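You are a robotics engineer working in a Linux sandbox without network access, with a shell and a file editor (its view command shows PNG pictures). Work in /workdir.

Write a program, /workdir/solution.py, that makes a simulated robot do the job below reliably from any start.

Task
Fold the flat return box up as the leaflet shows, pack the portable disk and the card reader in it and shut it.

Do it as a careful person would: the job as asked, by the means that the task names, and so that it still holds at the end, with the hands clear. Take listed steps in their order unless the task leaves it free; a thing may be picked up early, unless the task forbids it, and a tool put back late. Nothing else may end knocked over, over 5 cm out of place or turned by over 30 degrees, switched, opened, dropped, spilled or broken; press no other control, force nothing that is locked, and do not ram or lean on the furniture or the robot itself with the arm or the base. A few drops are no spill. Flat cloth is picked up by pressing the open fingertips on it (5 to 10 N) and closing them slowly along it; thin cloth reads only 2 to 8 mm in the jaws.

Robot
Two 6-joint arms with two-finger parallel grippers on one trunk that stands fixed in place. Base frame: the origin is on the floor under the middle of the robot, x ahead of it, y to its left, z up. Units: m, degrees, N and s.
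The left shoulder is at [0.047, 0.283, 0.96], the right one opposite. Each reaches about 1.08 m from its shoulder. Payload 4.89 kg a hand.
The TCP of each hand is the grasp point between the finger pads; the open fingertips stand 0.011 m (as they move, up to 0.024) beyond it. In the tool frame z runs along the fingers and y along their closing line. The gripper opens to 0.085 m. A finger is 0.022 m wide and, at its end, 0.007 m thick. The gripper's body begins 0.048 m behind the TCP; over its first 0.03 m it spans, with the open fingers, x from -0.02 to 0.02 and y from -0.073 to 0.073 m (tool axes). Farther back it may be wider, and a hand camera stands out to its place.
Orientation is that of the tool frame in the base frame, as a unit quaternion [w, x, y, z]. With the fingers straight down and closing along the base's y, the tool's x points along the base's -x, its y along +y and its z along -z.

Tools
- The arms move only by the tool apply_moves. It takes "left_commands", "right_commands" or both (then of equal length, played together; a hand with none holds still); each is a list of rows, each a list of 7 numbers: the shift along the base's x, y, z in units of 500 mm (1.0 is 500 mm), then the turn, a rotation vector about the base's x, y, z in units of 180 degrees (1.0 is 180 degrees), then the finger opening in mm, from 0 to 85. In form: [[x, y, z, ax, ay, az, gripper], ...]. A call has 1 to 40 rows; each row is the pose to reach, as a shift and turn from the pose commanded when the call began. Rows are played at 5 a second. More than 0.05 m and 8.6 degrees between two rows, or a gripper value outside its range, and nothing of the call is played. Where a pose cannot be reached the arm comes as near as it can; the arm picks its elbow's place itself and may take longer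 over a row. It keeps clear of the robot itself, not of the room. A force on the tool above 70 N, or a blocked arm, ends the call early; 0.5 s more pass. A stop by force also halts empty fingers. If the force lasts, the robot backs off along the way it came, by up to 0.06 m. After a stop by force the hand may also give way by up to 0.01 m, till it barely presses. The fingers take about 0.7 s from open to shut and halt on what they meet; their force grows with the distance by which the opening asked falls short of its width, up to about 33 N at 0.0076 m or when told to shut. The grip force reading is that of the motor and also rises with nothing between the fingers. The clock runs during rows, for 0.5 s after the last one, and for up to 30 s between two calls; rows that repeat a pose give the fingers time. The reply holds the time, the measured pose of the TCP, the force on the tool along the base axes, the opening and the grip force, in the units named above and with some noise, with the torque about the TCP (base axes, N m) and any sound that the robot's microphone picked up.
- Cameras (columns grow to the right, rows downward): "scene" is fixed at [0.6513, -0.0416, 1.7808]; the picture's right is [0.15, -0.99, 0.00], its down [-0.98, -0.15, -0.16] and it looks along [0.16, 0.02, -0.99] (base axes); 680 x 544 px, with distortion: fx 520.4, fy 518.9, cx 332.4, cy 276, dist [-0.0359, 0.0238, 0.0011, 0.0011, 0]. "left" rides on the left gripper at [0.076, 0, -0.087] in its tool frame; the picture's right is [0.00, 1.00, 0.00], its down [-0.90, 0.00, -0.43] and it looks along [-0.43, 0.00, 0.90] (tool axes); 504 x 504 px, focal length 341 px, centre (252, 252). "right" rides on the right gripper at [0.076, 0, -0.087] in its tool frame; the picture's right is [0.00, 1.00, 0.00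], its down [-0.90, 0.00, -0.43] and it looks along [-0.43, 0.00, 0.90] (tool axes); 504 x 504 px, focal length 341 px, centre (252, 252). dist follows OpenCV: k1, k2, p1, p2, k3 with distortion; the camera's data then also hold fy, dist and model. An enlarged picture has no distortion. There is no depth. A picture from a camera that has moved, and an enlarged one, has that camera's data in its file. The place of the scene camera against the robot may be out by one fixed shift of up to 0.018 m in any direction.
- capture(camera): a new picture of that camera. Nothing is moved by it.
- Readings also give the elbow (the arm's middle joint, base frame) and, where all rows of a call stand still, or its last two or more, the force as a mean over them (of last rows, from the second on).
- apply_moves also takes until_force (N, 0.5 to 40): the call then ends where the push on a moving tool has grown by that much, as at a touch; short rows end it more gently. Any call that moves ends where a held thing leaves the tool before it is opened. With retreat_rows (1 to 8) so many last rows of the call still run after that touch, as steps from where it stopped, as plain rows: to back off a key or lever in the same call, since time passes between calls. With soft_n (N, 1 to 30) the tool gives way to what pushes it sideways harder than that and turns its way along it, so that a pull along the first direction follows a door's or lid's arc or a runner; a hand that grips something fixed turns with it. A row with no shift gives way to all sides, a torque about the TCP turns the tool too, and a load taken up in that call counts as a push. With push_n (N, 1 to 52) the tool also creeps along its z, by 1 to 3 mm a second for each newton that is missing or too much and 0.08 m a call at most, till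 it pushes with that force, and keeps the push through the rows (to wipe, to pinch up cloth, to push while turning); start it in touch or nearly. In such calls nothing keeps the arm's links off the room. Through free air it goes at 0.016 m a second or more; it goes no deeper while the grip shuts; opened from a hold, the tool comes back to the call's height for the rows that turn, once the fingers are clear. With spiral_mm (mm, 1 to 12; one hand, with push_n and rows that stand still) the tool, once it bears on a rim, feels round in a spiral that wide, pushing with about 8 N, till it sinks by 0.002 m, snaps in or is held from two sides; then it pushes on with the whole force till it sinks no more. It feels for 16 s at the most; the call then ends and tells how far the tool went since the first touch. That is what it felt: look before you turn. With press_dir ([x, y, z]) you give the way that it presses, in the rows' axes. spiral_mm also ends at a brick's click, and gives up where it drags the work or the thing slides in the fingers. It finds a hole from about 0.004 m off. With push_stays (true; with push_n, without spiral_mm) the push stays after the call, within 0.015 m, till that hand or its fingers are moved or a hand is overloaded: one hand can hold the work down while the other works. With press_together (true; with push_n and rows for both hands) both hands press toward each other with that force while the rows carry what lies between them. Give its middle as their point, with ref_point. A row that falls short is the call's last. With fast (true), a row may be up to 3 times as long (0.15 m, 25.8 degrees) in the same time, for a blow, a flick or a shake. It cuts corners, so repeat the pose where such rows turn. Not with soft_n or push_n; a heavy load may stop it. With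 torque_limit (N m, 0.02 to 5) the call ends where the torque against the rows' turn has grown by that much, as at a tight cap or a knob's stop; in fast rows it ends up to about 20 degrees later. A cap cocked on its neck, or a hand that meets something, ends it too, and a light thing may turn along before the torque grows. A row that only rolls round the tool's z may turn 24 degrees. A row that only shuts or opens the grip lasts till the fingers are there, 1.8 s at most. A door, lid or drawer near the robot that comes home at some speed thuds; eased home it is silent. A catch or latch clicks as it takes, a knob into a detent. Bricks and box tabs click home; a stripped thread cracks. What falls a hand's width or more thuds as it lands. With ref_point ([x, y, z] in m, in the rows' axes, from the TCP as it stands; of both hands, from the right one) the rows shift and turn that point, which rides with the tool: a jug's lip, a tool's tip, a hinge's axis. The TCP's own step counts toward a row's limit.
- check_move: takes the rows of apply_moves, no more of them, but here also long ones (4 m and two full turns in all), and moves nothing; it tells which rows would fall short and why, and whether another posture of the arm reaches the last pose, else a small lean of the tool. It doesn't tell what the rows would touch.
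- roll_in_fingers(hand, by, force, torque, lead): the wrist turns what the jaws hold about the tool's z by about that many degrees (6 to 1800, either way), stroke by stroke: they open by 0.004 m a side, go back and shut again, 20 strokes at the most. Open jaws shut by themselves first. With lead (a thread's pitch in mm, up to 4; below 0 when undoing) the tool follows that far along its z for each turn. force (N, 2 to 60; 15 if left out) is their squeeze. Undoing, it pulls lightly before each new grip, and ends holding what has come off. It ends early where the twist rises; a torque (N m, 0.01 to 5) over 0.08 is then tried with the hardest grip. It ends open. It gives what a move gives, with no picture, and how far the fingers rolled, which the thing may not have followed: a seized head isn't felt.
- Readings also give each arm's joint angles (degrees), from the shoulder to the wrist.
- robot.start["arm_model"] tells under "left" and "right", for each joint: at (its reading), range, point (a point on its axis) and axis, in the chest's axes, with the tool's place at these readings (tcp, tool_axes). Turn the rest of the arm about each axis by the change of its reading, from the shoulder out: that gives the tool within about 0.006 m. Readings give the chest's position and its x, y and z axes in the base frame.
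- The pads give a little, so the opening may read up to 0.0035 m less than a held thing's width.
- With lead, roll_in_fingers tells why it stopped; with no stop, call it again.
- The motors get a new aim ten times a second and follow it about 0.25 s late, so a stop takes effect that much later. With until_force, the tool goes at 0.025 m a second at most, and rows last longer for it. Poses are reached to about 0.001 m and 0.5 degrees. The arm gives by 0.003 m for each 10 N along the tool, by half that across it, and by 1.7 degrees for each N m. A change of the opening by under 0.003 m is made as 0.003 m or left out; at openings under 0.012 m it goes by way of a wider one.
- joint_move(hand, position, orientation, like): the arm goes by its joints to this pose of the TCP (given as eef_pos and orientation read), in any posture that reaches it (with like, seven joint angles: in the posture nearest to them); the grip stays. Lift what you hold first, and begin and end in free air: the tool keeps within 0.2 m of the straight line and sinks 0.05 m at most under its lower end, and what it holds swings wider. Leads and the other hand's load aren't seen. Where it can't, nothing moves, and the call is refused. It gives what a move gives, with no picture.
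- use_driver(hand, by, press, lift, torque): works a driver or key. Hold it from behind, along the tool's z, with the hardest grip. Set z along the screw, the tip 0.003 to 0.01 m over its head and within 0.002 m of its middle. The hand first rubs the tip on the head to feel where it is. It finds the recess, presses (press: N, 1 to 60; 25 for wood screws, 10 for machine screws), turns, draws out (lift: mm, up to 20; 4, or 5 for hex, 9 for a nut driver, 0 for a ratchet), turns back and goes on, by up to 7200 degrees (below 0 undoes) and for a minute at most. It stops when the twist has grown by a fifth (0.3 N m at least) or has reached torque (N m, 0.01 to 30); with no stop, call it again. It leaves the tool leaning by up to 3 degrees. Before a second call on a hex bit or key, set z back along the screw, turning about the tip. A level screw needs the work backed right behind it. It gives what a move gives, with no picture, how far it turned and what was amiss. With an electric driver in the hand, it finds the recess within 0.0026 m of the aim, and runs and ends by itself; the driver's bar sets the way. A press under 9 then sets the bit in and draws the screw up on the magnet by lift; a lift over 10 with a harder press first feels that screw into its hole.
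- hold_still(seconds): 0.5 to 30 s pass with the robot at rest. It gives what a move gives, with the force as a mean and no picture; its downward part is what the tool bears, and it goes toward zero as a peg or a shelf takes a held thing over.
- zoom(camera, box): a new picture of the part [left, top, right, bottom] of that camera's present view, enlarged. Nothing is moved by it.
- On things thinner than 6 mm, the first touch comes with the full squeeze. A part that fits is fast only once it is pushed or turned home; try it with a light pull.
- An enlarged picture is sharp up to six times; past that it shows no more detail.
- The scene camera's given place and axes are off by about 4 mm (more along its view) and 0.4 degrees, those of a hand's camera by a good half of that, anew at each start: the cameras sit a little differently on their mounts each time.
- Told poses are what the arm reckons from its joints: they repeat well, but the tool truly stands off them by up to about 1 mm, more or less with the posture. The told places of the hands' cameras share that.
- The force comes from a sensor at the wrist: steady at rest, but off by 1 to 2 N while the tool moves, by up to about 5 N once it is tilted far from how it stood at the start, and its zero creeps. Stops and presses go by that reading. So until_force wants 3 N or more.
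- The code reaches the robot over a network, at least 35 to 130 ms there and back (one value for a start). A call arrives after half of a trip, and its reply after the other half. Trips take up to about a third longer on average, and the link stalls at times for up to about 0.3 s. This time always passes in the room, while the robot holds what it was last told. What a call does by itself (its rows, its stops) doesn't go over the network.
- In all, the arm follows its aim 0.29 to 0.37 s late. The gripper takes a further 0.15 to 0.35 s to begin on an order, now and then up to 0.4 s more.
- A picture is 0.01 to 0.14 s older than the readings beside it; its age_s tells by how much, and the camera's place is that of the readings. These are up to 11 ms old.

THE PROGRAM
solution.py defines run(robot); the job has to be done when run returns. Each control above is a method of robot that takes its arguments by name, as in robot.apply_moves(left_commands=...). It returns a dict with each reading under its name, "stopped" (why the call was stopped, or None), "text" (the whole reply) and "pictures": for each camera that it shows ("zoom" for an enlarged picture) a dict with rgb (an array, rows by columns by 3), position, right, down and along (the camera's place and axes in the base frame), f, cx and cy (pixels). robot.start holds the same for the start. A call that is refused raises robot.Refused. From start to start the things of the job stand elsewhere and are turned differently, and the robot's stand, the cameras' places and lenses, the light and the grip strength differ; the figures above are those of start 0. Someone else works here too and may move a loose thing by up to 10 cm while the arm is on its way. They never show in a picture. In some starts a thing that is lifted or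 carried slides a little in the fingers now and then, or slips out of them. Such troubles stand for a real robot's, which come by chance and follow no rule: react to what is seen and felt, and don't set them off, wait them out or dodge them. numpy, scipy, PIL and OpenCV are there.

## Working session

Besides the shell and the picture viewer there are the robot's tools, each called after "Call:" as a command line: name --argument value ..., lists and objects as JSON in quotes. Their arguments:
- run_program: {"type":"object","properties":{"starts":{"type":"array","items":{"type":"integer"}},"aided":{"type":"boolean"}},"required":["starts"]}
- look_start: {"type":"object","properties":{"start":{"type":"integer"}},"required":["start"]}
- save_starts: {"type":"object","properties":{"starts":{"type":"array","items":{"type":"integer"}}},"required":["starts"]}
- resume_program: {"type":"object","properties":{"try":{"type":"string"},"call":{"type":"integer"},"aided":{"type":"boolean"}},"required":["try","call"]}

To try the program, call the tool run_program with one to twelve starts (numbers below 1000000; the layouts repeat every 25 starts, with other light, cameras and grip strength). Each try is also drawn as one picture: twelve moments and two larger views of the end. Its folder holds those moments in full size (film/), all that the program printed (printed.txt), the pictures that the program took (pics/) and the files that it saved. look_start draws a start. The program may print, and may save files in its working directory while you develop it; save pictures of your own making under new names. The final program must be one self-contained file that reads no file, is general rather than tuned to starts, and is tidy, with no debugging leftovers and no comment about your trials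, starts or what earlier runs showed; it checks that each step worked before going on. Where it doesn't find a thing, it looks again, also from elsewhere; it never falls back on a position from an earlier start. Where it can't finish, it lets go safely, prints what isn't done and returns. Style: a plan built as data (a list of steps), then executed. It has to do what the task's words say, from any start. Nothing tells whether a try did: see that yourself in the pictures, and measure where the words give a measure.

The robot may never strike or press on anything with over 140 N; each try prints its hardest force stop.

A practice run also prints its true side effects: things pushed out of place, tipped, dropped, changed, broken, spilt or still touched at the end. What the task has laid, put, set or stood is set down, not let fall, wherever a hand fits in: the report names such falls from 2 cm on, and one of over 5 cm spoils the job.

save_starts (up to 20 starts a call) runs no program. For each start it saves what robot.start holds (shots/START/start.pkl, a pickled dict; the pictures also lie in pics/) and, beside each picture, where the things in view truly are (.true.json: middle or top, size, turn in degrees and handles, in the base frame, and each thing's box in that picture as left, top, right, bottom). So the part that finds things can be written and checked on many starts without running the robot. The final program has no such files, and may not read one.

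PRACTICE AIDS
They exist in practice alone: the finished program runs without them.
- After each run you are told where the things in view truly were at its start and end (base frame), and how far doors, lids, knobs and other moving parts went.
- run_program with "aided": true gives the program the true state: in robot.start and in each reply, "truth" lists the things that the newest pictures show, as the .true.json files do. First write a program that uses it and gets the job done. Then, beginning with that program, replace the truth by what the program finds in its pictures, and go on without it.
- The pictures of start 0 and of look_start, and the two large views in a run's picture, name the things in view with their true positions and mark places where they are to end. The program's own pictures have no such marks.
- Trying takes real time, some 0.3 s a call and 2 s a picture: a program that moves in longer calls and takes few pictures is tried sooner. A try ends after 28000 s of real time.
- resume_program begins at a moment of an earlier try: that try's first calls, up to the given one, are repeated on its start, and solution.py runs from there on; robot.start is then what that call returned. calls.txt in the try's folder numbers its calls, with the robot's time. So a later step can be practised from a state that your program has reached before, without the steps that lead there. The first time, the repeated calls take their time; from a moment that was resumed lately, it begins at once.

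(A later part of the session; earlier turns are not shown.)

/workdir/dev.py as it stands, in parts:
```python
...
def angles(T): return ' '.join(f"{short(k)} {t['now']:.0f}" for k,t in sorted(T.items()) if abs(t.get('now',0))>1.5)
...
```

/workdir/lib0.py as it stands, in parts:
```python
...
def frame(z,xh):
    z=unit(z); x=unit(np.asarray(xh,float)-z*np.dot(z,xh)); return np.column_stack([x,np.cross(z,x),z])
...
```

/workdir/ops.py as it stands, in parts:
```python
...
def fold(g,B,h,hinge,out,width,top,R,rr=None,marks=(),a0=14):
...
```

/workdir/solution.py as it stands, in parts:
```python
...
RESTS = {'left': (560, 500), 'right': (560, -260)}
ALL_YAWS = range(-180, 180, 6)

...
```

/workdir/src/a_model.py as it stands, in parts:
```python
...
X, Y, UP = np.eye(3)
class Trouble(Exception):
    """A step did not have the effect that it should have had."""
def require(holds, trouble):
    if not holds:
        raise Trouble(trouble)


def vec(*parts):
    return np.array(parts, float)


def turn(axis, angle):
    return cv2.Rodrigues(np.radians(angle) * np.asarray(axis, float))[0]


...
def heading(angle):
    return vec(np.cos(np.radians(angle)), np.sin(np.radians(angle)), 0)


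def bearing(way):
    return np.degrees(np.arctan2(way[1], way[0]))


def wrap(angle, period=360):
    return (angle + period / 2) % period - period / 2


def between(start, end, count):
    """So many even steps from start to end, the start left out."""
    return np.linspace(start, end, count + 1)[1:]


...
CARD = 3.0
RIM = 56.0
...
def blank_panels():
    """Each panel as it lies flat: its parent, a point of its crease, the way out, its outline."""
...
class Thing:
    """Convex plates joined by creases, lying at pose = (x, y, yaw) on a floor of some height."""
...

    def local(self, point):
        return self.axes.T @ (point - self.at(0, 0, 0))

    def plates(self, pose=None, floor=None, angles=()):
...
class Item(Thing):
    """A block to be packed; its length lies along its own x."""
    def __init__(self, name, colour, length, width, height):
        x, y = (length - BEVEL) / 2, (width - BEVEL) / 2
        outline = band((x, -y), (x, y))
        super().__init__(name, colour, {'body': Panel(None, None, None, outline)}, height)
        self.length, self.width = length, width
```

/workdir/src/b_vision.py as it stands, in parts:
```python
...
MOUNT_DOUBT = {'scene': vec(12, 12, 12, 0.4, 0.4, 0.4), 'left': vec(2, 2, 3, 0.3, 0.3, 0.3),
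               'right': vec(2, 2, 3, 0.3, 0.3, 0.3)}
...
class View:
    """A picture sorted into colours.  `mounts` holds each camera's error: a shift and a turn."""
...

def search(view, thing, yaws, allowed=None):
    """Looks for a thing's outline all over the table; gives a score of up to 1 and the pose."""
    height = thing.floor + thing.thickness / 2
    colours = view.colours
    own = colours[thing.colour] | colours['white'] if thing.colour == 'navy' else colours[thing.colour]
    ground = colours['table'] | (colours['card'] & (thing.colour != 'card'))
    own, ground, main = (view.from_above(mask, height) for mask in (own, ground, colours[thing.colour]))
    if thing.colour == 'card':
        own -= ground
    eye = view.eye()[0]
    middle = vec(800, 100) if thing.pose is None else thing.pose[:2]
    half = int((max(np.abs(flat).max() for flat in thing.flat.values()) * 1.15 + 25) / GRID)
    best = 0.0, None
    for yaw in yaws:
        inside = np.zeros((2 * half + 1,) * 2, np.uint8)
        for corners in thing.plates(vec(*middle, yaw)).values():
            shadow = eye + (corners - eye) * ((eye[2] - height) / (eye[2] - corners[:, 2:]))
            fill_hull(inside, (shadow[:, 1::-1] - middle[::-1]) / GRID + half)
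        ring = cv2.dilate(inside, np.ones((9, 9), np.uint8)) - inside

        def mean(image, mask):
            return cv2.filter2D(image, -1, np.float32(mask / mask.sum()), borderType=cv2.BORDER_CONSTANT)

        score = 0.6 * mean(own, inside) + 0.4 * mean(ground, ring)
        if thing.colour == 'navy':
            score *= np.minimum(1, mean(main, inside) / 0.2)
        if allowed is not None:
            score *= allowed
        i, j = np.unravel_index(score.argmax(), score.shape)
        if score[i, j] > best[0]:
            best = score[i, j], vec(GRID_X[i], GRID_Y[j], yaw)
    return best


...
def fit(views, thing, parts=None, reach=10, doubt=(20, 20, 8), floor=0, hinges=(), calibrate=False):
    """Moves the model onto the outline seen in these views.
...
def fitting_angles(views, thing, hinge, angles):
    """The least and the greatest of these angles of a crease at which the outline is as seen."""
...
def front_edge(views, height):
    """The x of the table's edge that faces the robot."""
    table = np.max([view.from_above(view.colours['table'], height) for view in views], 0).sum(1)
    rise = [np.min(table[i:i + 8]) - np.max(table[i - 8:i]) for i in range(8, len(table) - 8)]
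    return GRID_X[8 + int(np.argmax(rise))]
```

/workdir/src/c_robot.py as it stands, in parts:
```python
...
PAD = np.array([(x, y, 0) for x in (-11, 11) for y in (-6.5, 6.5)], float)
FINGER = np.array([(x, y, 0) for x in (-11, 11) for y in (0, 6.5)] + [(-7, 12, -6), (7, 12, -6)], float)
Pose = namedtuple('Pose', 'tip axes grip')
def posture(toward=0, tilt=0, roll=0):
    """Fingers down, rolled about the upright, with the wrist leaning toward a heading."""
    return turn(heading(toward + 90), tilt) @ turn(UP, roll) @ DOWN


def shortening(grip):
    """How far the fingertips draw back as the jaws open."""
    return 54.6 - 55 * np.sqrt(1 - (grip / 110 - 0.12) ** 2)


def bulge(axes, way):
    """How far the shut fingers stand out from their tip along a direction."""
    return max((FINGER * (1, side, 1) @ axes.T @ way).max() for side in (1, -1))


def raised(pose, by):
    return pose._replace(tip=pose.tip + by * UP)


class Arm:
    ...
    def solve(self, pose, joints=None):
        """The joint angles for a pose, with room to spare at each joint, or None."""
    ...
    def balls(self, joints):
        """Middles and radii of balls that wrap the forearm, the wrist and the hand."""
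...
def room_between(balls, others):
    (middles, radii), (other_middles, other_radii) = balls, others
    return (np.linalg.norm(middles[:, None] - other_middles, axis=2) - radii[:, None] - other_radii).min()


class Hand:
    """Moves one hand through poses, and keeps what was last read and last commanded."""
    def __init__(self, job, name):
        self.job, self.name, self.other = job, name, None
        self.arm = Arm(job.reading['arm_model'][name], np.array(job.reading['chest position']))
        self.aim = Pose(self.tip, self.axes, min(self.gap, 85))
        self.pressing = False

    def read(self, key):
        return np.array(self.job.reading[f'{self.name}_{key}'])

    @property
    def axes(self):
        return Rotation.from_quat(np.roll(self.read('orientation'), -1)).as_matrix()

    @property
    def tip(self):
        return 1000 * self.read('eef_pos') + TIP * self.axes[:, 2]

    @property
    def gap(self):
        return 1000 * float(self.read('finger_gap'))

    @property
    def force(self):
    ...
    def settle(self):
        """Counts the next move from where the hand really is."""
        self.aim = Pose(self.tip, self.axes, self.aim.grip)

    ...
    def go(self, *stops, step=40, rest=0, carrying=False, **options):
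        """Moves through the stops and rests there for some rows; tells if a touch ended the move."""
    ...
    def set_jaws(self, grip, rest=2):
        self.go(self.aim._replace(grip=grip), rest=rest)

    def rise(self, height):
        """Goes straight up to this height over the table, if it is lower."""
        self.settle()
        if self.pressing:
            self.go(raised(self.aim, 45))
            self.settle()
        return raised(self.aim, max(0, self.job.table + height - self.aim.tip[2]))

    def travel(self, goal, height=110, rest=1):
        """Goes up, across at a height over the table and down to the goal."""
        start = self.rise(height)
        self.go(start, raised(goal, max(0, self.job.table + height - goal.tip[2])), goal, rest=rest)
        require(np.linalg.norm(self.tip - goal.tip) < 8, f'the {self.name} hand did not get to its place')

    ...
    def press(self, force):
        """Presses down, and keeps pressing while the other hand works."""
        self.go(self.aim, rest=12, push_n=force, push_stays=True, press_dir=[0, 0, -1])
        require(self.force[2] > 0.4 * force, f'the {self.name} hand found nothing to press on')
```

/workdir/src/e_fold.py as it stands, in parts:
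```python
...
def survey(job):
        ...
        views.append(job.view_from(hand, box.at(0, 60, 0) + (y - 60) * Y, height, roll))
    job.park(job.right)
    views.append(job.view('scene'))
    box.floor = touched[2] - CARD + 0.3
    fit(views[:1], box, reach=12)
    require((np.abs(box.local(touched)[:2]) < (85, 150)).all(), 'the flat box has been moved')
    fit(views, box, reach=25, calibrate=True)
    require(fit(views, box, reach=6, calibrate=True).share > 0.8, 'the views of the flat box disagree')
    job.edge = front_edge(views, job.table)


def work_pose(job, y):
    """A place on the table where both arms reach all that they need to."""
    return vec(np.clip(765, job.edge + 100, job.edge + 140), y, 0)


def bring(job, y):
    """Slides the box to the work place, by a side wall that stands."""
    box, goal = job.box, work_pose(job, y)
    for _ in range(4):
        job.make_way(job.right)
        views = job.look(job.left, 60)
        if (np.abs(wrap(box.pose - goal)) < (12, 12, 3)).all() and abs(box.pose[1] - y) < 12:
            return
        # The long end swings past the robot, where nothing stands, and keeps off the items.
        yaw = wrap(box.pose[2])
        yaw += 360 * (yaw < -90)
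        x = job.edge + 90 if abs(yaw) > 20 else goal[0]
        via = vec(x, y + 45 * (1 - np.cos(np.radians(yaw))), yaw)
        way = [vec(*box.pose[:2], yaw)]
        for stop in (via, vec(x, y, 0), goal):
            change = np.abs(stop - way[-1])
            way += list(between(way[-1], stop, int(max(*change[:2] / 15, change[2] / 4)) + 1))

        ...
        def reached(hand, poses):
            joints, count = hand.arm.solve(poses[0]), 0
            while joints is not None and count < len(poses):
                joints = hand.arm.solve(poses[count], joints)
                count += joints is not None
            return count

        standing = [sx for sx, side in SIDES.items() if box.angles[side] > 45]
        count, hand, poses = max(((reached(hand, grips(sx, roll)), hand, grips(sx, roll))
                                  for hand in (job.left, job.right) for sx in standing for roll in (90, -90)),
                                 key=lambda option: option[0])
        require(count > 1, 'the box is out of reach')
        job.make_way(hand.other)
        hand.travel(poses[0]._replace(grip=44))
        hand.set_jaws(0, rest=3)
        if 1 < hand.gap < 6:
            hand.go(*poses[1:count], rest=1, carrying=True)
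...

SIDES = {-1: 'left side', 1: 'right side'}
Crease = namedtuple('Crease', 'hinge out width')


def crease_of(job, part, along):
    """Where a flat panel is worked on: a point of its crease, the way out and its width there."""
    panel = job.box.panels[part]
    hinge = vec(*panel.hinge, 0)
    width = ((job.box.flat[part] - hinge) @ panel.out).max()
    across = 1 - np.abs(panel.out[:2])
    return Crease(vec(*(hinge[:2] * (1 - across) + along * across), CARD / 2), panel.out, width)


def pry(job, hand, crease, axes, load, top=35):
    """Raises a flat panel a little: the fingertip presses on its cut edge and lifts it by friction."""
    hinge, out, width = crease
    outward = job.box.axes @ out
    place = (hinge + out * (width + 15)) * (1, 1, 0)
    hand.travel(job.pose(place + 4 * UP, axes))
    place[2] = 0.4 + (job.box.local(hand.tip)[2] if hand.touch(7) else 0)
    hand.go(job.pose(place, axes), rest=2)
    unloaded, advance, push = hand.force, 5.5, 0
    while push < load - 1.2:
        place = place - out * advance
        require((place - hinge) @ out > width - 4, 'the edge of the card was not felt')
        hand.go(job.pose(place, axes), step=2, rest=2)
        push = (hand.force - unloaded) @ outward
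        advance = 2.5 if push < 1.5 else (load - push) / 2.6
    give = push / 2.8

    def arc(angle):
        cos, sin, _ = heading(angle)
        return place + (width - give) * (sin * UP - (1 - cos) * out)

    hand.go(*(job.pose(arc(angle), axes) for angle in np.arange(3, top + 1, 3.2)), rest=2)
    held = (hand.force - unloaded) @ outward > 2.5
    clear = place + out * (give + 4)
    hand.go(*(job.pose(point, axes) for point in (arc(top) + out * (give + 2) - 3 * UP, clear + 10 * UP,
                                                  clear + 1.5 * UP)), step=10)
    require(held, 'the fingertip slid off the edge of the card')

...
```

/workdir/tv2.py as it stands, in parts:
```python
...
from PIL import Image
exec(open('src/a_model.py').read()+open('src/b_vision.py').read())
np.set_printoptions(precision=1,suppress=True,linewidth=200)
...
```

View /workdir/v/m.png

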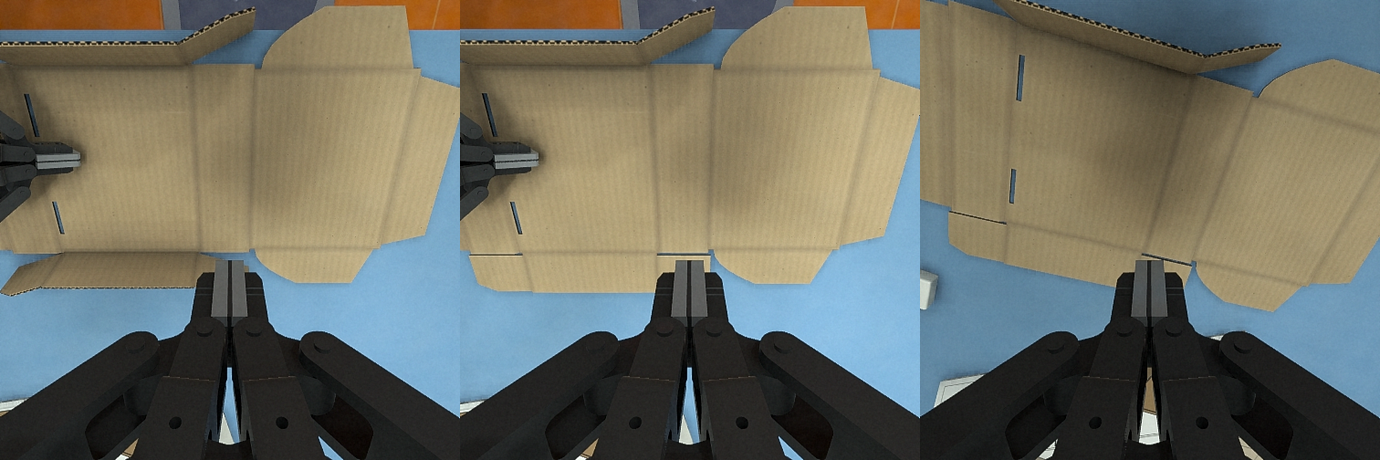

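```bash
cd /workdir; python3 - <<'E'
p='src/a_model.py'; s=open(p).read()
s=s.replace('''def bearing(way):''','''def slope(angle):
    """A direction in the y-z plane, counted from the y axis upward."""
    return np.roll(heading(angle), 1)


def bearing(way):''')
s=s.replace('''    def local(self, point):
        return self.axes.T @ (point - self.at(0, 0, 0))
''','''    def local(self, points):
        return (points - self.at(0, 0, 0)) @ self.axes
''')
s=s.replace('''        self.length, self.width = length, width
''','''        self.half, self.width = vec(length, width) / 2, width

    def outline(self, shift=0):
        """Points all over the item's foot, in the base frame."""
        points = np.array(list(product(np.linspace(-1, 1, 5), (-1, 0, 1), [0]))) * (*self.half, 0)
        return points @ self.axes.T + self.at(0, 0, 0) + shift


def keeps_off(thing, half, points):
    """How far these points keep from a rectangle round the middle of a thing."""
    return (np.abs(thing.local(points)[..., :2]) - half).max(-1).min()
''')
open(p,'w').write(s)

p='src/b_vision.py'; s=open(p).read()
s=s.replace("def search(view, thing, yaws, allowed=None):","def search(view, thing, yaws):")
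s=s.replace('''        if allowed is not None:
            score *= allowed
''','')
s=s.replace('''    eye = view.eye()[0]
    middle = vec(800, 100) if thing.pose is None else thing.pose[:2]
''','''    eye, along = view.eye()[0], view.axes[:, 2]
    middle = (eye + along * (height - eye[2]) / along[2])[:2]
''')
open(p,'w').write(s)

p='src/c_robot.py'; s=open(p).read()
s=s.replace('''def raised(pose, by):''','''def touching(point, normal, axes):
    """Where the tip is when the foremost corner of the shut pads lies on this point of a face."""
    corners = PAD @ axes.T
    depths = corners @ normal
    return point - corners[depths < depths.min() + 0.5].mean(0)


def raised(pose, by):''')
s=s.replace('''        self.pressing = False

    def read''','''        self.pressing = False
        self.headroom = 0

    def read''')
s=s.replace('''    @property
    def force(self):''','''    @property
    def holds(self):
        return self.gap > self.aim.grip + 1.5

    @property
    def force(self):''')
s=s.replace('''        start = self.rise(height)
''','''        height = max(height, self.headroom)
        start = self.rise(height)
''')
open(p,'w').write(s)
E
cat > src/d_job.py <<'E'


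# -------------------------------------------------------------------------------------- the job

USUAL_TABLE = 740.0
FOLDING_Y, PACKING_Y = 225.0, 122.0
LOOK_HEIGHT = 190.0
RESTS = {'left': (560, 500), 'right': (560, -260)}
ALL_YAWS = range(-180, 180, 6)
# Which hand pins the box, where and how; and where the other hand looks from meanwhile.
Hold = namedtuple('Hold', 'hand spot axes eye height', defaults=[CARD])


class Job:
    """What is known of the room and the things, and the ways to learn more."""

    def __init__(self, robot):
        self.robot, self.reading = robot, robot.start
        self.left, self.right = Hand(self, 'left'), Hand(self, 'right')
        self.left.other, self.right.other = self.right, self.left
        self.mounts = {camera: np.zeros(6) for camera in MOUNT_DOUBT}
        self.box = Thing('box', 'card', blank_panels(), CARD)
        self.box.floor = USUAL_TABLE
        self.items = {item.name: item for item in (Item('portable disk', 'navy', 96, 52, 16),
                                                   Item('card reader', 'white', 80, 44, 17))}
        self.loose = set()
        self.edge = None
        self.work_pose = None
        self.clicks = 0

    @property
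    def table(self):
        return self.box.floor

    def call(self, control, **arguments):
        self.reading = getattr(self.robot, control)(**arguments)
        self.clicks += str(self.reading.get('heard', '')).count('click')
        return self.reading

    def view(self, camera):
        return View(camera, self.robot.capture(camera=camera)['pictures'][camera], self.mounts)

    def pose(self, point, axes, grip=0):
        """A hand's pose, given in the box's frame."""
        return Pose(self.box.at(point), self.box.axes @ axes, grip)

    def park(self, hand):
        place = vec(*RESTS[hand.name], self.table + 230)
        if np.linalg.norm(hand.tip - place) > 20:
            hand.travel(Pose(place, posture(), 0), 230, rest=0)

    def make_way(self, hand):
        """Takes a hand out to its own side of the box."""
        side = 1 if hand is self.left else -1
        place = vec(min(hand.tip[0], 680), np.clip(self.box.pose[1] + 300 * side, -260, 540),
                    self.table + max(LOOK_HEIGHT, hand.headroom))
        if hand.pressing or side * (hand.tip[1] - place[1]) < -10:
            hand.travel(Pose(place, posture(), 0), 150, rest=0)

    def view_from(self, hand, spot, height=LOOK_HEIGHT, roll=0):
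        """A picture with the fingers above a spot, or as near to that as the arm gets."""
        shoulder = hand.arm.points[0][:2]
        way = spot[:2] - shoulder
        spot = shoulder + way * min(1, 850 / np.linalg.norm(way))
        hand.travel(Pose(vec(*spot, self.table + max(height, hand.headroom)), posture(roll=roll), 0), min(height, 170))
        return self.view(hand.name)

    def view_down(self, spot):
        """A picture by the right hand, which leans so that its camera looks straight down."""
        hand, axes = self.right, posture(-125, 25, -125)
        shoulder = hand.arm.points[0][:2]
        way = spot[:2] + 45 * heading(-125)[:2] - shoulder
        spot = shoulder + way * min(1, 950 / np.linalg.norm(way))
        hand.travel(Pose(vec(spot[0], max(spot[1], -300), self.table + 150), axes, 0), 130)
        return self.view(hand.name)

    def firm_parts(self):
        """The panels whose place follows from the box's pose alone."""
        firm = {None}
        for part, panel in self.box.panels.items():
            if panel.parent in firm and part not in self.loose:
                firm.add(part)
        return firm

    def match_box(self, views, reach=10):
        """Fits the box's pose to these views; a poor match leaves the pose as it was."""
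        before = self.box.pose
        result = fit(views, self.box, self.firm_parts(), reach, doubt=(reach, reach, reach / 3))
        if result.share > 0.6 and (result.doubt < (1.5, 1.5, 0.7)).all():
            return True
        self.box.pose = before
        return False

    def look(self, hand, eye):
        """Measures the box from above a point of it; searches for it if it is not there."""
        for nearer in (1, 0.7, 0.4):
            views = [self.view_from(hand, self.box.at(*np.multiply(eye, nearer), 0))]
            if self.match_box(views):
                return views
            scene = self.view('scene')
            if not self.match_box(views + [scene], 20):
                yaws = self.box.pose[2] + np.arange(-48, 49, 6)
                score, pose = max((search(view, self.box, yaws) for view in (scene, views[0])),
                                  key=lambda found: found[0])
                if score > 0.45:
                    self.box.pose = pose
                    self.match_box(views + [scene], 20)
        raise Trouble('the box is not to be seen')

    def measure(self, views, hinge, low=0, high=130):
        """The range of angles that a crease may have, going by the outline."""
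        least, most = fitting_angles(views, self.box, hinge, np.arange(low, high, 2.0))
        self.box.angles[hinge] = np.clip(self.box.angles[hinge], least, most)
        return least, most

    def in_place(self, slack):
        return self.work_pose is None or (np.abs(wrap(self.box.pose - self.work_pose)) < (slack, slack, slack / 4)).all()

    def pin(self, hold):
        """One hand pins the box and the other measures it, for it may have been moved until then."""
        hand = getattr(self, hold.hand)
        corner = -(PAD @ hold.axes.T)[:, 2].min()
        place = vec(*hold.spot, hold.height + corner)

        def pinned():
            return hand.pressing and np.linalg.norm(self.box.local(hand.tip) - place) < 9

        for _ in range(2):
            if not pinned():
                self.make_way(hand.other)
                hand.travel(self.pose(place + 3 * UP, hold.axes), 130, rest=0)
                hand.press(32)
            views = self.look(hand.other, hold.eye)
            require(self.in_place(24), 'the box has been moved')
            if pinned():
                return hand.other, views
        raise Trouble('the box is not where it was seen')

    def back_off(self):
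        """Lets go of everything and takes both hands clear."""
        for hand in sorted((self.left, self.right), key=lambda hand: hand.pressing):
            try:
                hand.settle()
                if hand.holds:
                    hand.set_jaws(min(85, hand.gap + 16), rest=4)
                self.park(hand)
            except (Trouble, self.robot.Refused) as trouble:
                print(f'While backing off: {trouble}.')
E
python3 - <<'E'
p='/workdir/src/e_fold.py'; s=open(p).read()
s=s.replace('''    job.edge = front_edge(views, job.table)
''','''    job.edge = front_edge(views, job.table)
    for item in job.items.values():
        item.floor = job.table
        score, pose = search(views[-1], item, HALF_YAWS)
        item.pose = pose if score > 0.8 else None
''')
a=s.index('def work_pose'); b=s.index('        # The long end swings')
s=s[:a]+'''def bring(job, y):
    """Slides the box, by a side that stands, to a place where both arms reach all they need to."""
    box = job.box
    goal = job.work_pose = vec(np.clip(765, job.edge + 100, job.edge + 140), y, 0)
    for _ in range(4):
        job.make_way(job.right)
        job.look(job.left, (0, 60))
        if job.in_place(12):
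            return
'''+s[b:]
s=s.replace("        count, hand, poses = max(((reached","        require(standing, 'no side stands to move the box by')\n        count, hand, poses = max(((reached")
a=s.index("SIDES = {-1")
s=s[:a]+'''SIDES = {-1: 'left side', 1: 'right side'}
# A point of a crease, the way out along the flat panel and the panel's width there.
Crease = namedtuple('Crease', 'hinge out width')
# How a flat panel is creased: the finger's roll and load, how far it is bent, where it must stay.
Fold = namedtuple('Fold', 'part crease hold roll load top least')

ON_FRONT = Hold('left', (0, -100), posture(90, 45, 0), (0, -150))
FROM_BACK = Hold('left', (0, 45), posture(90, 35, 0), (0, -110))
FROM_FRONT = Hold('right', (-15, -35), posture(-100, 40, -100), (0, 110))
ON_LID = Hold('right', (0, 160), posture(-100, 40, -100), (0, 260))
IN_TRAY = Hold('right', (0, 15), posture(-100, 30, -100), (0, 150))
ON_RIDGE = Hold('right', (0, -65.3), posture(-90, 45, -90), (0, 90), RIM)

INNER_WALL = Fold('inner wall', Crease(vec(0, -133, CARD / 2), -Y, 55.2), ON_FRONT, 90, 15, 100, 28)
FLAP = Fold('flap', Crease(vec(0, 272.5, CARD / 2), Y, 46.5), ON_LID, -90, 16, 130, 50)
NEAR_WING = Fold('left wing', Crease(vec(-87, 222, CARD / 2), -X, 45.6), ON_LID, 0, 16, 170, 80)
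FAR_WING = Fold('right wing', Crease(vec(87, 222, CARD / 2), X, 45.6), ON_LID._replace(eye=(110, 260)), 0, 16, 170, 80)


def pry(job, hand, crease, axes, load):
    """Raises a flat panel a little: the fingertip presses on its cut edge and lifts it by friction."""
    hinge, out, width = crease
    outward = job.box.axes @ out
    place = (hinge + out * (width + 15)) * (1, 1, 0)
    hand.travel(job.pose(place + 4 * UP, axes))
    place[2] = 0.4 + (job.box.local(hand.tip)[2] if hand.touch(7) else 0)
    hand.go(job.pose(place, axes), rest=2)
    unloaded, advance, push = hand.force, 5.5, 0
    while push < load - 1.2 and (place - hinge) @ out - advance > width - 2:
        place = place - out * advance
        hand.go(job.pose(place, axes), step=2, rest=2)
        push = (hand.force - unloaded) @ outward
        advance = 2.5 if push < 1.5 else (load - push) / 2.6
    give = max(push, 0) / 2.8

    def arc(angle):
        cos, sin, _ = heading(angle)
        return place + (width - give) * (sin * UP - (1 - cos) * out)

    hand.go(*(job.pose(arc(angle), axes) for angle in between(0, 38, 12)), rest=1)
    clear = (hinge + out * (width + 15)) * (1, 1, 0)
    hand.go(*(job.pose(point, axes) for point in (arc(38) + out * (give + 2) - 3 * UP, clear + 10 * UP,
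                                                  clear + 2 * UP)), step=10)


def sweep(job, hand, crease, axes, top):
    """Pushes a panel that has been pried up over to the angle `top`, and lets it spring back."""
    hinge, out, width = crease

    def on_face(radius, angle):
        cos, sin, _ = heading(angle)
        return hinge + out * (radius * cos + 1.5 * sin + 11) + UP * (radius * sin - 1.5 * cos)

    def at_edge(angle):
        point = on_face(width, angle) - 11 * UP - out * np.interp(angle, (30, 60), (2.5, 0))
        return vec(*point[:2], max(point[2], 1.5))

    way = [at_edge(angle) for angle in np.linspace(14, 90, 16)]
    way += [on_face(width - 11, angle) for angle in between(90, top, int((top - 90) / 7) + 1)]
    hand.go(*(job.pose(point, axes) for point in way), step=10, rest=2)
    way = [on_face(width - 11, angle) for angle in np.arange(top - 12, 75, -12)]
    hand.go(*(job.pose(point, axes) for point in way + [way[-1] + 8 * out + 30 * UP]), step=20)


def fold_up(job, fold):
    """Creases a panel that lies on the table, so that it stays up."""
    axes = posture(roll=fold.roll)
    hand, _ = job.pin(fold.hold)
    job.loose.add(fold.part)
    pry(job, hand, fold.crease, axes, fold.load)
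    sweep(job, hand, fold.crease, axes, fold.top)
    job.box.angles[fold.part] = fold.top / 2 + 2
    least, most = job.measure(job.look(hand, fold.hold.eye), fold.part)
    if least < fold.least - 15 or most < fold.least:
        job.box.angles[fold.part] = least
        raise Trouble(f'the {fold.part} did not stay up')


def side_options(job, sx):
    """Ways to share the raising of a side between the hands, each with its merit."""
    for holder, sy, roll in product((job.right, job.left), (-1, 1), (0, 180)):
        worker, crease = holder.other.arm, Crease(vec(91.5 * sx, -25 * sy, CARD / 2), sx * X, 53.5)
        working = [worker.solve(job.pose(crease.hinge + crease.out * out + up * UP, posture(roll=roll)))
                   for out, up in ((72, 0), (-35, 15), (72, 110))]
        if any(joints is None for joints in working):
            continue
        eye = vec(55 * sx, -110 * sy) + 55 * job.box.axes[0, :2]
        for y, spin in product((35, 62), (-50, -35, -22, -10, 10, 22, 35, 50)):
            hold = Hold(holder.name, (-15 * sx, y * sy), posture(90 * sy + spin, 40, 90 * sy + spin), eye)
            held = holder.arm.solve(job.pose((*hold.spot, 10), hold.axes))
            if held is not None:
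                room = min(room_between(holder.arm.balls(held), worker.balls(joints)) for joints in working)
                merit = min(room, 25) + min(held[2], working[0][2], 40) / 4 - abs(spin) / 5 - y / 10
                yield merit, Fold(SIDES[sx], crease, hold, roll, 13, 153, 62)


def raise_side(job, which):
    """Folds up the side that is nearest the robot, or the one that still lies flat."""
    if which == 'near':
        sx = min(SIDES, key=lambda sx: job.box.at(100 * sx, 0, 0)[0])
    else:
        sx = min(SIDES, key=lambda sx: job.box.angles[SIDES[sx]])
    options = list(side_options(job, sx))
    require(options, 'the side is out of reach')
    fold_up(job, max(options, key=lambda option: option[0])[1])


def fold_ears(job, end):
    """Turns the two ears at one end of the sides inward."""
    box = job.box
    hold, sy = (FROM_BACK, -1) if end == 'front' else (FROM_FRONT, 1)
    hand, _ = job.pin(hold)
    ears = {sx: side.replace('side', f'{end} ear') for sx, side in SIDES.items()}
    for sx, ear in ears.items():
        tilt = 0 if hand is job.left else 20 if sx > 0 else 8
        axes, height = posture(-135, tilt), 22 + 0.3 * tilt
        hinge = vec(sx * (91.5 + (height + 12) * heading(min(box.angles[SIDES[sx]], 82))[0]), 73.2 * sy, height)

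        def at(angle):
            cos, sin, _ = heading(angle)
            along, across = vec(-sx * sin, sy * cos, 0), vec(sx * cos, sy * sin, 0)
            return job.pose(hinge + 44 * along + across * (1.5 + bulge(axes, -across)), axes)

        hand.travel(at(-35), 100, rest=0)
        hand.go(*map(at, between(-35, 155, 19)), *[at(155)] * 2, *map(at, np.arange(140, 65, -15)))
        box.angles[ear] = 81
    views = job.look(hand, hold.eye)
    for ear in ears.values():
        require(job.measure(views, ear, -40, 100)[1] > 60, f'the {ear} did not stay in')


def set_sides_upright(job):
    """Turning the ears leaves the sides leaning out; a push brings them back."""
    hand, _ = job.pin(FROM_FRONT)
    for sx, side in SIDES.items():
        hand.travel(job.pose((135 * sx, 25, 38), posture()), 100, rest=0)
        hand.go(*(job.pose((x * sx, 25, 38), posture()) for x in (103, 103, 103, 125)), step=8)
        job.box.angles[side] = 82
    require(job.measure(job.look(hand, FROM_FRONT.eye), SIDES[-1])[1] > 70, 'the sides lean out')


# ------------------------------------------------------------------------------- the front wall

# The angles of the front wall, of the ridge and of the inner wall to the front wall; how far
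# along the inner wall the outer finger lies; and the opening.  The inner finger ends behind it.
ROLLING = np.array([(0, 12, 104, 20, 0), (25, 12, 106, 20, 0), (50, 12, 102, 28, 0), (70, 12, 96, 35, 0),
                    (87, 12, 92, 35, 0), (87, 12, 92, 35, 50), (88, 12, 120, 36, 42), (88, 20, 140, 38, 32),
                    (90, 40, 160, 40, 22), (90, 80, 180, 42, 12)], float)


def rolling_pose(job, wall, ridge, inner, radius, grip):
    angle = wall + inner
    axes = turn(X, np.interp(angle, (130, 180), (25, 0))) @ posture(180, np.interp(angle, (130, 170), (0, 15)))
    face = slope(270 - angle)
    point = (vec(0, -76.5, CARD / 2) + 53.2 * slope(180 - wall) + 6.6 * slope(180 - wall - ridge)
             + radius * slope(180 - angle) + face * (CARD / 2 - (FINGER @ axes.T @ face).min()))
    return job.pose(point + axes @ (0, -grip / 2, shortening(grip)), axes, grip)


def lock_front(job):
    """Raises the front wall, rolls the inner wall over the ears and presses its tabs home."""
    box, left = job.box, job.left
    right, _ = job.pin(FROM_BACK)
    job.loose.add('front wall')
    right.travel(job.pose((0, -200, 15), rolling_axes := box.axes.T @ rolling_pose(job, *ROLLING[0]).axes), rest=0)
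    right.go(rolling_pose(job, *ROLLING[0]), step=8, rest=1)
    for start, end in zip(ROLLING, ROLLING[1:]):
        count = int(np.abs(end - start)[[0, 2, 4]].sum() / 5) + 1
        right.go(*(rolling_pose(job, *state) for state in between(start, end, count)), step=10, rest=1)
    pinch = job.pose((0, -73.2, box.local(right.aim.tip)[2]), posture(180, 15))
    right.go(pinch, rest=4)
    require(7.5 < right.gap < 11.5, 'the double wall is not between the fingers')
    box.angles.update({'front wall': 90, 'ridge': 88, 'inner wall': 92})

    right.set_jaws(12, rest=3)
    axes, clicks = posture(45, 25, -45), job.clicks
    left.go(left.rise(90), job.pose((45, -20, 90), axes), job.pose((45, -74, 66), axes), rest=1)
    left.press(35)
    for _ in range(3):
        if job.clicks < clicks + 2:
            right.set_jaws(0, rest=4)
            right.set_jaws(12, rest=4)
    right.set_jaws(0, rest=4)
    require(job.clicks >= clicks + 2, 'the tabs did not click home')
    left.go(left.rise(100), job.pose((45, 60, 150), axes))
    for sx, side in SIDES.items():
        box.angles.update({side: 89, side.replace('side', 'front ear'): 90})
    job.loose -= {'front wall', 'inner wall', *SIDES.values()}
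    job.loose |= {part for part in box.panels if part.endswith('ear')}

    job.work_pose = vec(job.work_pose[0], PACKING_Y, 0)
    hold = box.local(right.aim.tip)
    box.pose = job.work_pose.copy()
    right.go(job.pose(hold, posture(180, 15)), step=15, rest=1, carrying=True)
    right.set_jaws(30, rest=3)


# -------------------------------------------------------------------------------------- the lid

def on_lid(wall, lid, along, off=0):
    """A point so far along the lid and so far outside it, for these angles of the two creases."""
    return vec(0, 76.5, CARD / 2) + 52.9 * slope(wall) + along * slope(wall + lid) + off * slope(wall + lid - 90)


def on_flap(wall, lid, flap, along, off=0):
    return on_lid(wall, lid, 143.1) + along * slope(wall + lid + flap) + off * slope(wall + lid + flap - 90)


def lift_lid(job):
    """Creases the back wall by lifting the lid at its flap; a slight pull keeps the lid straight."""
    box = job.box
    hand, _ = job.pin(IN_TRAY)
    flap = np.clip(box.angles['flap'], 55, 75)

    def pinch(wall, bend, pull, grip=0, along=20):
        return job.pose(on_flap(wall, 0, bend, along) + pull * slope(wall), posture(90, 90 - wall - bend), grip)

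    start = box.angles['back wall']
    hand.travel(pinch(start, flap, 0, 40, 90), rest=0)
    hand.go(pinch(start, flap, 0, 40), step=20, rest=1)
    hand.set_jaws(0, rest=4)
    require(1.5 < hand.gap < 5, 'the flap is not between the fingers')
    job.loose.add('back wall')
    states = [(start, flap, 0), (start + 5, flap, 3), (55, 60, 3), (82, 48, 3), (55, 60, 2), (36, flap, 0)]
    hand.go(*(pinch(*state) for before, after in zip(states, states[1:]) for state in between(before, after, 8)),
            rest=1, carrying=True)
    hand.set_jaws(50, rest=3)
    hand.go(pinch(36, flap, 0, 50, 90))
    hand.headroom = 215
    box.angles.update({'back wall': 32, 'lid': 4})
    views = job.look(hand, IN_TRAY.eye)
    require(job.measure(views, 'back wall', 0, 90)[1] > 18, 'the lid did not stay raised')


def shut(job):
    """Pushes the lid over from behind, tucks its flap in behind the front wall and presses it down."""
    box, right = job.box, job.right
    left, _ = job.pin(ON_RIDGE)

    def by_its_end(wall):
        return job.pose(on_lid(wall, 0, 143.1, 1.5) - 25 * slope(70) - 11 * slope(160), posture(90, 20, -90))

    def on_its_face(wall, lid, along, tilt):
        axes = posture(90, tilt, -90)
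        return job.pose(touching(on_lid(wall, lid, along, 1.5), slope(wall + lid - 90), axes), axes)

    def tucking(lid, flap):
        axes = posture(-90, 30, -90)
        return job.pose(touching(on_flap(90, lid, flap, 25, 1.5), slope(lid + flap), axes), axes)

    def via(axes, *points):
        return [job.pose((0, *point), axes) for point in points]

    behind = posture(90, 20, -90)
    left.travel(*via(behind, (335, 45)), rest=0)
    left.go(*map(by_its_end, np.linspace(15, 70, 14)), step=15)
    left.go(*(on_its_face(*state) for state in between((72, 0, 118, 20), (90, 0, 70, 35), 8)),
            *(on_its_face(90, lid, 70, 35) for lid in between(0, 57, 14)), step=15, rest=2)
    box.angles.update({'back wall': 90, 'lid': 57})

    right.settle()
    right.go(*via(ON_RIDGE.axes, (-70, 70), (-115, 75)), *via(posture(-90, 30, -90), (-115, 125), (-85, 140)), step=20)
    right.go(tucking(56, 60), tucking(59, 68), step=8, rest=1)
    behind = posture(90, 35, -90)
    left.go(*via(behind, (18, 114), (110, 100), (110, 50)),
            job.pose(touching(vec(0, 78.5, 48), Y, behind), behind), step=20, rest=1)
    states = [(59, 68), (62, 85), (66, 105), (71, 110), (75, 103)]
    right.go(*(tucking(*state) for before, after in zip(states, states[1:]) for state in between(before, after, 5)), rest=2)

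    left.go(*via(behind, (110, 55), (100, 110)), *via(posture(90, 20, -90), (0, 110)), step=20)
    left.go(on_its_face(90, 75, 90, 20), step=10, rest=1)
    right.go(right.aim._replace(tip=right.aim.tip + box.axes @ (0, -40, 20)), step=10)
    left.go(*(on_its_face(90, lid, 100, 20) for lid in (80, 85, 91)), step=3, rest=3)
    left.go(raised(left.aim, 30), step=6)
    box.angles.update({'back wall': 88, 'lid': 92, 'flap': 88})
    left.headroom = 0
    job.make_way(right)
    require(job.measure(job.look(left, (0, 130)), 'lid', 0, 96)[0] > 82, 'the lid did not stay down')
'''
s=s.replace("right.travel(job.pose((0, -200, 15), rolling_axes := box.axes.T @ rolling_pose(job, *ROLLING[0]).axes), rest=0)","right.travel(job.pose((0, -200, 15), turn(X, 25) @ posture()), rest=0)")
open(p,'w').write(s)
p='/workdir/src/d_job.py'; s=open(p).read()
s=s.replace("ALL_YAWS = range(-180, 180, 6)","ALL_YAWS, HALF_YAWS = range(-180, 180, 6), range(-90, 90, 5)")
open(p,'w').write(s)
E
cat > src/g_pack.py <<'E'


# ------------------------------------------------------------------------------------- packing

TRAY = vec(93, 79)
FREE_FLOOR = vec(84, 68)
CARRY_HEIGHT = 72.0
LOOKOUTS = [(760, -120), (930, -120), (780, -260), (930, -280), (950, 80)]
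Grasp = namedtuple('Grasp', 'tilt flip pose')


def in_tray(job, item):
    return item.pose is not None and keeps_off(job.box, TRAY, item.at(0, 0, 0)) < 0


def seen(job, item, view):
    """Finds an item in a view from nearby, on the table or in the tray."""
    score, item.pose = search(view, item, HALF_YAWS)
    if score > 0.7 and (in_tray(job, item) or fit([view], item, reach=6).share > 0.6):
        return True
    item.pose = None
    return False


def locate(job, item):
    """Looks where the item was last seen, then from the ceiling, and then all over the table."""
    job.make_way(job.left)
    if item.pose is not None:
        spot = item.pose
        if seen(job, item, job.view_down(spot)) and (
                np.linalg.norm((item.pose - spot)[:2]) < 40 or seen(job, item, job.view_down(item.pose))):
            return
    for spot in [job.box.pose, None] + LOOKOUTS:
        if spot is None:
            job.park(job.right)
        score, pose = search(job.view('scene') if spot is None else job.view_down(vec(*spot)), item, HALF_YAWS)
        if score > 0.6 and seen(job, item, job.view_down(pose)):
            return
    raise Trouble(f'the {item.name} is not to be seen')


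def clear_of_others(job, item, points, gap):
    return all(keeps_off(other, other.half, points) > gap
               for other in job.items.values() if other is not item and other.pose is not None)


def gripping(item, foot, toward, tilt, flip):
    """The hand across an item whose foot is at this point, leaning along the item's length."""
    axes = posture(toward, tilt, toward + flip)
    cos, sin, _ = heading(tilt)
    reach = (8.5 - 11 * sin) / cos + shortening(item.width)
    return Pose(foot + 10 * UP + reach * axes[:, 2], axes, item.width + 22)


def find_grasp(job, item, shift=0):
    """The most upright grasp that the arm reaches and that leaves the fingers room, if there is one."""
    foot = item.at(0, 0, 0) + shift
    for (tilt, flip), end in product(((15, 0), (15, 180), (25, 0), (25, 180), (35, 0)), (0, 180)):
        pose = gripping(item, foot, item.pose[2] + end, tilt, flip)
        fingers, knuckles = (
            pose.tip + np.array(list(product((-13, 0, 13), (-side, side), [-up]))) @ pose.axes.T
            for side, up in ((pose.grip / 2 + 12, 12), (pose.grip / 2 + 33, 55)))
        if (clear_of_others(job, item, fingers, 2) and keeps_off(job.box, TRAY, knuckles) > 2
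                and reaches(job.right, pose, raised(pose, CARRY_HEIGHT))):
            return Grasp(tilt, flip, pose)
    return None


def reaches(hand, *poses):
    return all(hand.arm.solve(pose) is not None for pose in poses)


def out_of_the_way(job, item, shift=0, margin=0):
    """Whether an item keeps off the strip of table on which the box is worked."""
    points = item.outline(shift)
    return ((points[:, 1] < -12 - margin) | (points[:, 0] > job.work_pose[0] + 135 + margin)).all()


def slide(job, item, good):
    """Pushes an item along the table with two fingertips, by the shortest way to a good place."""
    hand = job.right
    for length, quarter in product(range(30, 200, 20), range(4)):
        toward = item.pose[2] + 90 * quarter
        way, (depth, breadth) = heading(toward), np.roll(item.half, quarter)
        end = item.outline(length * way)
        swept = np.vstack([item.outline(part * way) for part in between(0, length, 5)])
        if (end[:, 0].min() < job.edge + 12 or end[:, 1].min() < -330 or not good(length * way)
                or not clear_of_others(job, item, swept, 6) or keeps_off(job.box, TRAY, swept) < 4):
            continue
        for tilt, flip in ((0, 0), (0, 180), (20, 0), (20, 180), (32, 0), (32, 180)):
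            axes, grip = posture(toward, tilt, toward + flip), 2 * breadth - 26
            cos, sin, _ = heading(tilt)
            height = 4.5 + 11 * sin - shortening(grip) * cos
            touch = item.at(0, 0, height) - way * (depth + (11 + (item.thickness - height) * sin) / cos)
            start, stop = (Pose(touch + way * by, axes, grip) for by in (-9, length))
            fingers = start.tip + np.array(list(product((-13, 13), (-breadth, breadth), [0]))) @ axes.T
            if (clear_of_others(job, item, fingers, 2) and keeps_off(job.box, TRAY, fingers) > 22
                    and reaches(hand, raised(start, 90), start, stop)):
                job.make_way(job.left)
                hand.travel(raised(start, 22), 90, rest=0)
                require(not hand.touch(22, 6), f'the {item.name} is not where it was seen')
                hand.go(stop, step=10, rest=1)
                hand.go(Pose(stop.tip - 6 * way, axes, grip))
                item.pose = item.pose + length * way
                return
    raise Trouble(f'the {item.name} cannot be pushed to a better place')


def clear_work_place(job):
    """Pushes away any item that lies where the box's front is to be worked."""
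    for item in job.items.values():
        for _ in range(3):
            if item.pose is None or out_of_the_way(job, item, margin=4):
                break
            locate(job, item)
            if out_of_the_way(job, item):
                break
            slide(job, item, lambda shift: out_of_the_way(job, item, shift, 12) and find_grasp(job, item, shift))
            locate(job, item)
        else:
            raise Trouble(f'the {item.name} is in the way')


def take(job, item):
    """Grips an item on the table; one that can't be gripped where it lies is pushed first."""
    hand = job.right
    for _ in range(5):
        grasp = find_grasp(job, item)
        if grasp is None:
            slide(job, item, lambda shift: find_grasp(job, item, shift) and find_grasp(job, item, 0.75 * shift))
        else:
            hand.travel(raised(grasp.pose, 40), 100)
            expected = item.pose
            if fit([job.view('right')], item, reach=8).share > 0.6 and (np.abs(item.pose - expected) < 5).all():
                hand.go(raised(grasp.pose, 18))
                if not hand.touch(18, 6):
                    hand.set_jaws(0, rest=4)
                    require(abs(hand.gap + 1.5 - item.width) < 4, f'the {item.name} is not between the fingers')
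                    return grasp
        locate(job, item)
    raise Trouble(f'the {item.name} could not be gripped')


def set_down(job, item, grasp, x):
    """Carries the item into the tray and lets go once it rests; else it is put back."""
    hand = job.right
    foot = job.box.at(x, 3, CARD)
    goal = gripping(item, foot, job.box.pose[2] - 90, grasp.tilt, grasp.flip)._replace(grip=0)
    try:
        hand.go(raised(hand.aim, CARRY_HEIGHT), raised(goal, CARRY_HEIGHT - CARD), step=25, rest=1, carrying=True)
        require(hand.holds, f'the {item.name} slipped out')
        item.pose = vec(*foot[:2], job.box.pose[2] + 90)
        hand.touch(CARRY_HEIGHT + 1, 6, carrying=True)
        require(hand.tip[2] - goal.tip[2] < 26, f'the {item.name} does not go into the box')
    except Trouble:
        if hand.holds:
            hand.travel(raised(grasp.pose, 20)._replace(grip=0), CARRY_HEIGHT + 10)
            hand.touch(24, 6)
        raise
    hand.set_jaws(item.width + 9, rest=4)
    hand.go(hand.aim._replace(tip=hand.aim.tip - 80 * hand.aim.axes[:, 2]), step=25)


def pack(job, name):
    """Lays an item in the tray, lengthwise and beside whatever is there already."""
    item = job.items[name]
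    taken = [job.box.local(other.outline())[:, 0] for other in job.items.values()
             if other is not item and in_tray(job, other)]
    locate(job, item)
    if not in_tray(job, item):
        job.view_box()
        set_down(job, item, take(job, item), -24 * np.sign(taken[0].mean()) if taken else 22)
        locate(job, item)
    require(in_tray(job, item), f'the {name} is not in the box')


def push_aside(job, name):
    """Moves an item toward a side of the tray, so that the fingers have room beside it."""
    item, hand, axes = job.items[name], job.right, posture(-90, 15, -90)
    for _ in range(3):
        points = job.box.local(item.outline())
        sx = 1 if points[:, 0].mean() > 0 else -1
        near, far = (sx * points[:, 0]).min(), (sx * points[:, 0]).max()
        shift = min(21 - near, 76 - far)
        if shift < 6:
            return
        start, stop = (job.pose((sx * (near - 11 + by), points[:, 1].mean(), 9), axes) for by in (-8, shift))
        hand.travel(raised(start, 20), 90, rest=0)
        if not hand.touch(20, 6):
            hand.go(stop, step=5, rest=1)
            hand.go(stop._replace(tip=(stop.tip + start.tip) / 2))
        locate(job, item)
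    raise Trouble(f'the {name} does not move aside')
E
cat > src/z_plan.py <<'E'


# ------------------------------------------------------------------------------------- the plan

Step = namedtuple('Step', 'name action arguments', defaults=[()])
PLAN = [
    Step('find the flat box', survey),
    Step('fold up the near side', raise_side, ['near']),
    Step('bring the box within reach', bring, [FOLDING_Y]),
    Step('fold up the other side', raise_side, ['other']),
    Step('turn the back ears in', fold_ears, ['back']),
    Step('turn the front ears in', fold_ears, ['front']),
    Step('set the sides upright', set_sides_upright),
    Step('clear the work place', clear_work_place),
    Step('crease the inner wall', fold_up, [INNER_WALL]),
    Step('lock the front wall', lock_front),
    Step('fold the flap', fold_up, [FLAP]),
    Step('fold the near wing', fold_up, [NEAR_WING]),
    Step('fold the far wing', fold_up, [FAR_WING]),
    Step('raise the lid', lift_lid),
    Step('pack the portable disk', pack, ['portable disk']),
    Step('make room beside the disk', push_aside, ['portable disk']),
    Step('pack the card reader', pack, ['card reader']),
    Step('shut the box', shut),
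]
TRIES = 3


def run(robot):
    job = Job(robot)
    for done, step in enumerate(PLAN):
        for tried in range(TRIES):
            try:
                if tried and job.work_pose is not None:
                    bring(job, job.work_pose[1])
                step.action(job, *step.arguments)
                break
            except (Trouble, robot.Refused) as trouble:
                print(f'Could not {step.name}: {trouble}.')
                job.back_off()
        else:
            print('Not done:', '; '.join(left.name for left in PLAN[done:]) + '.')
            return
    job.back_off()
    print('Done.')
E
```

```text
(no output)
```

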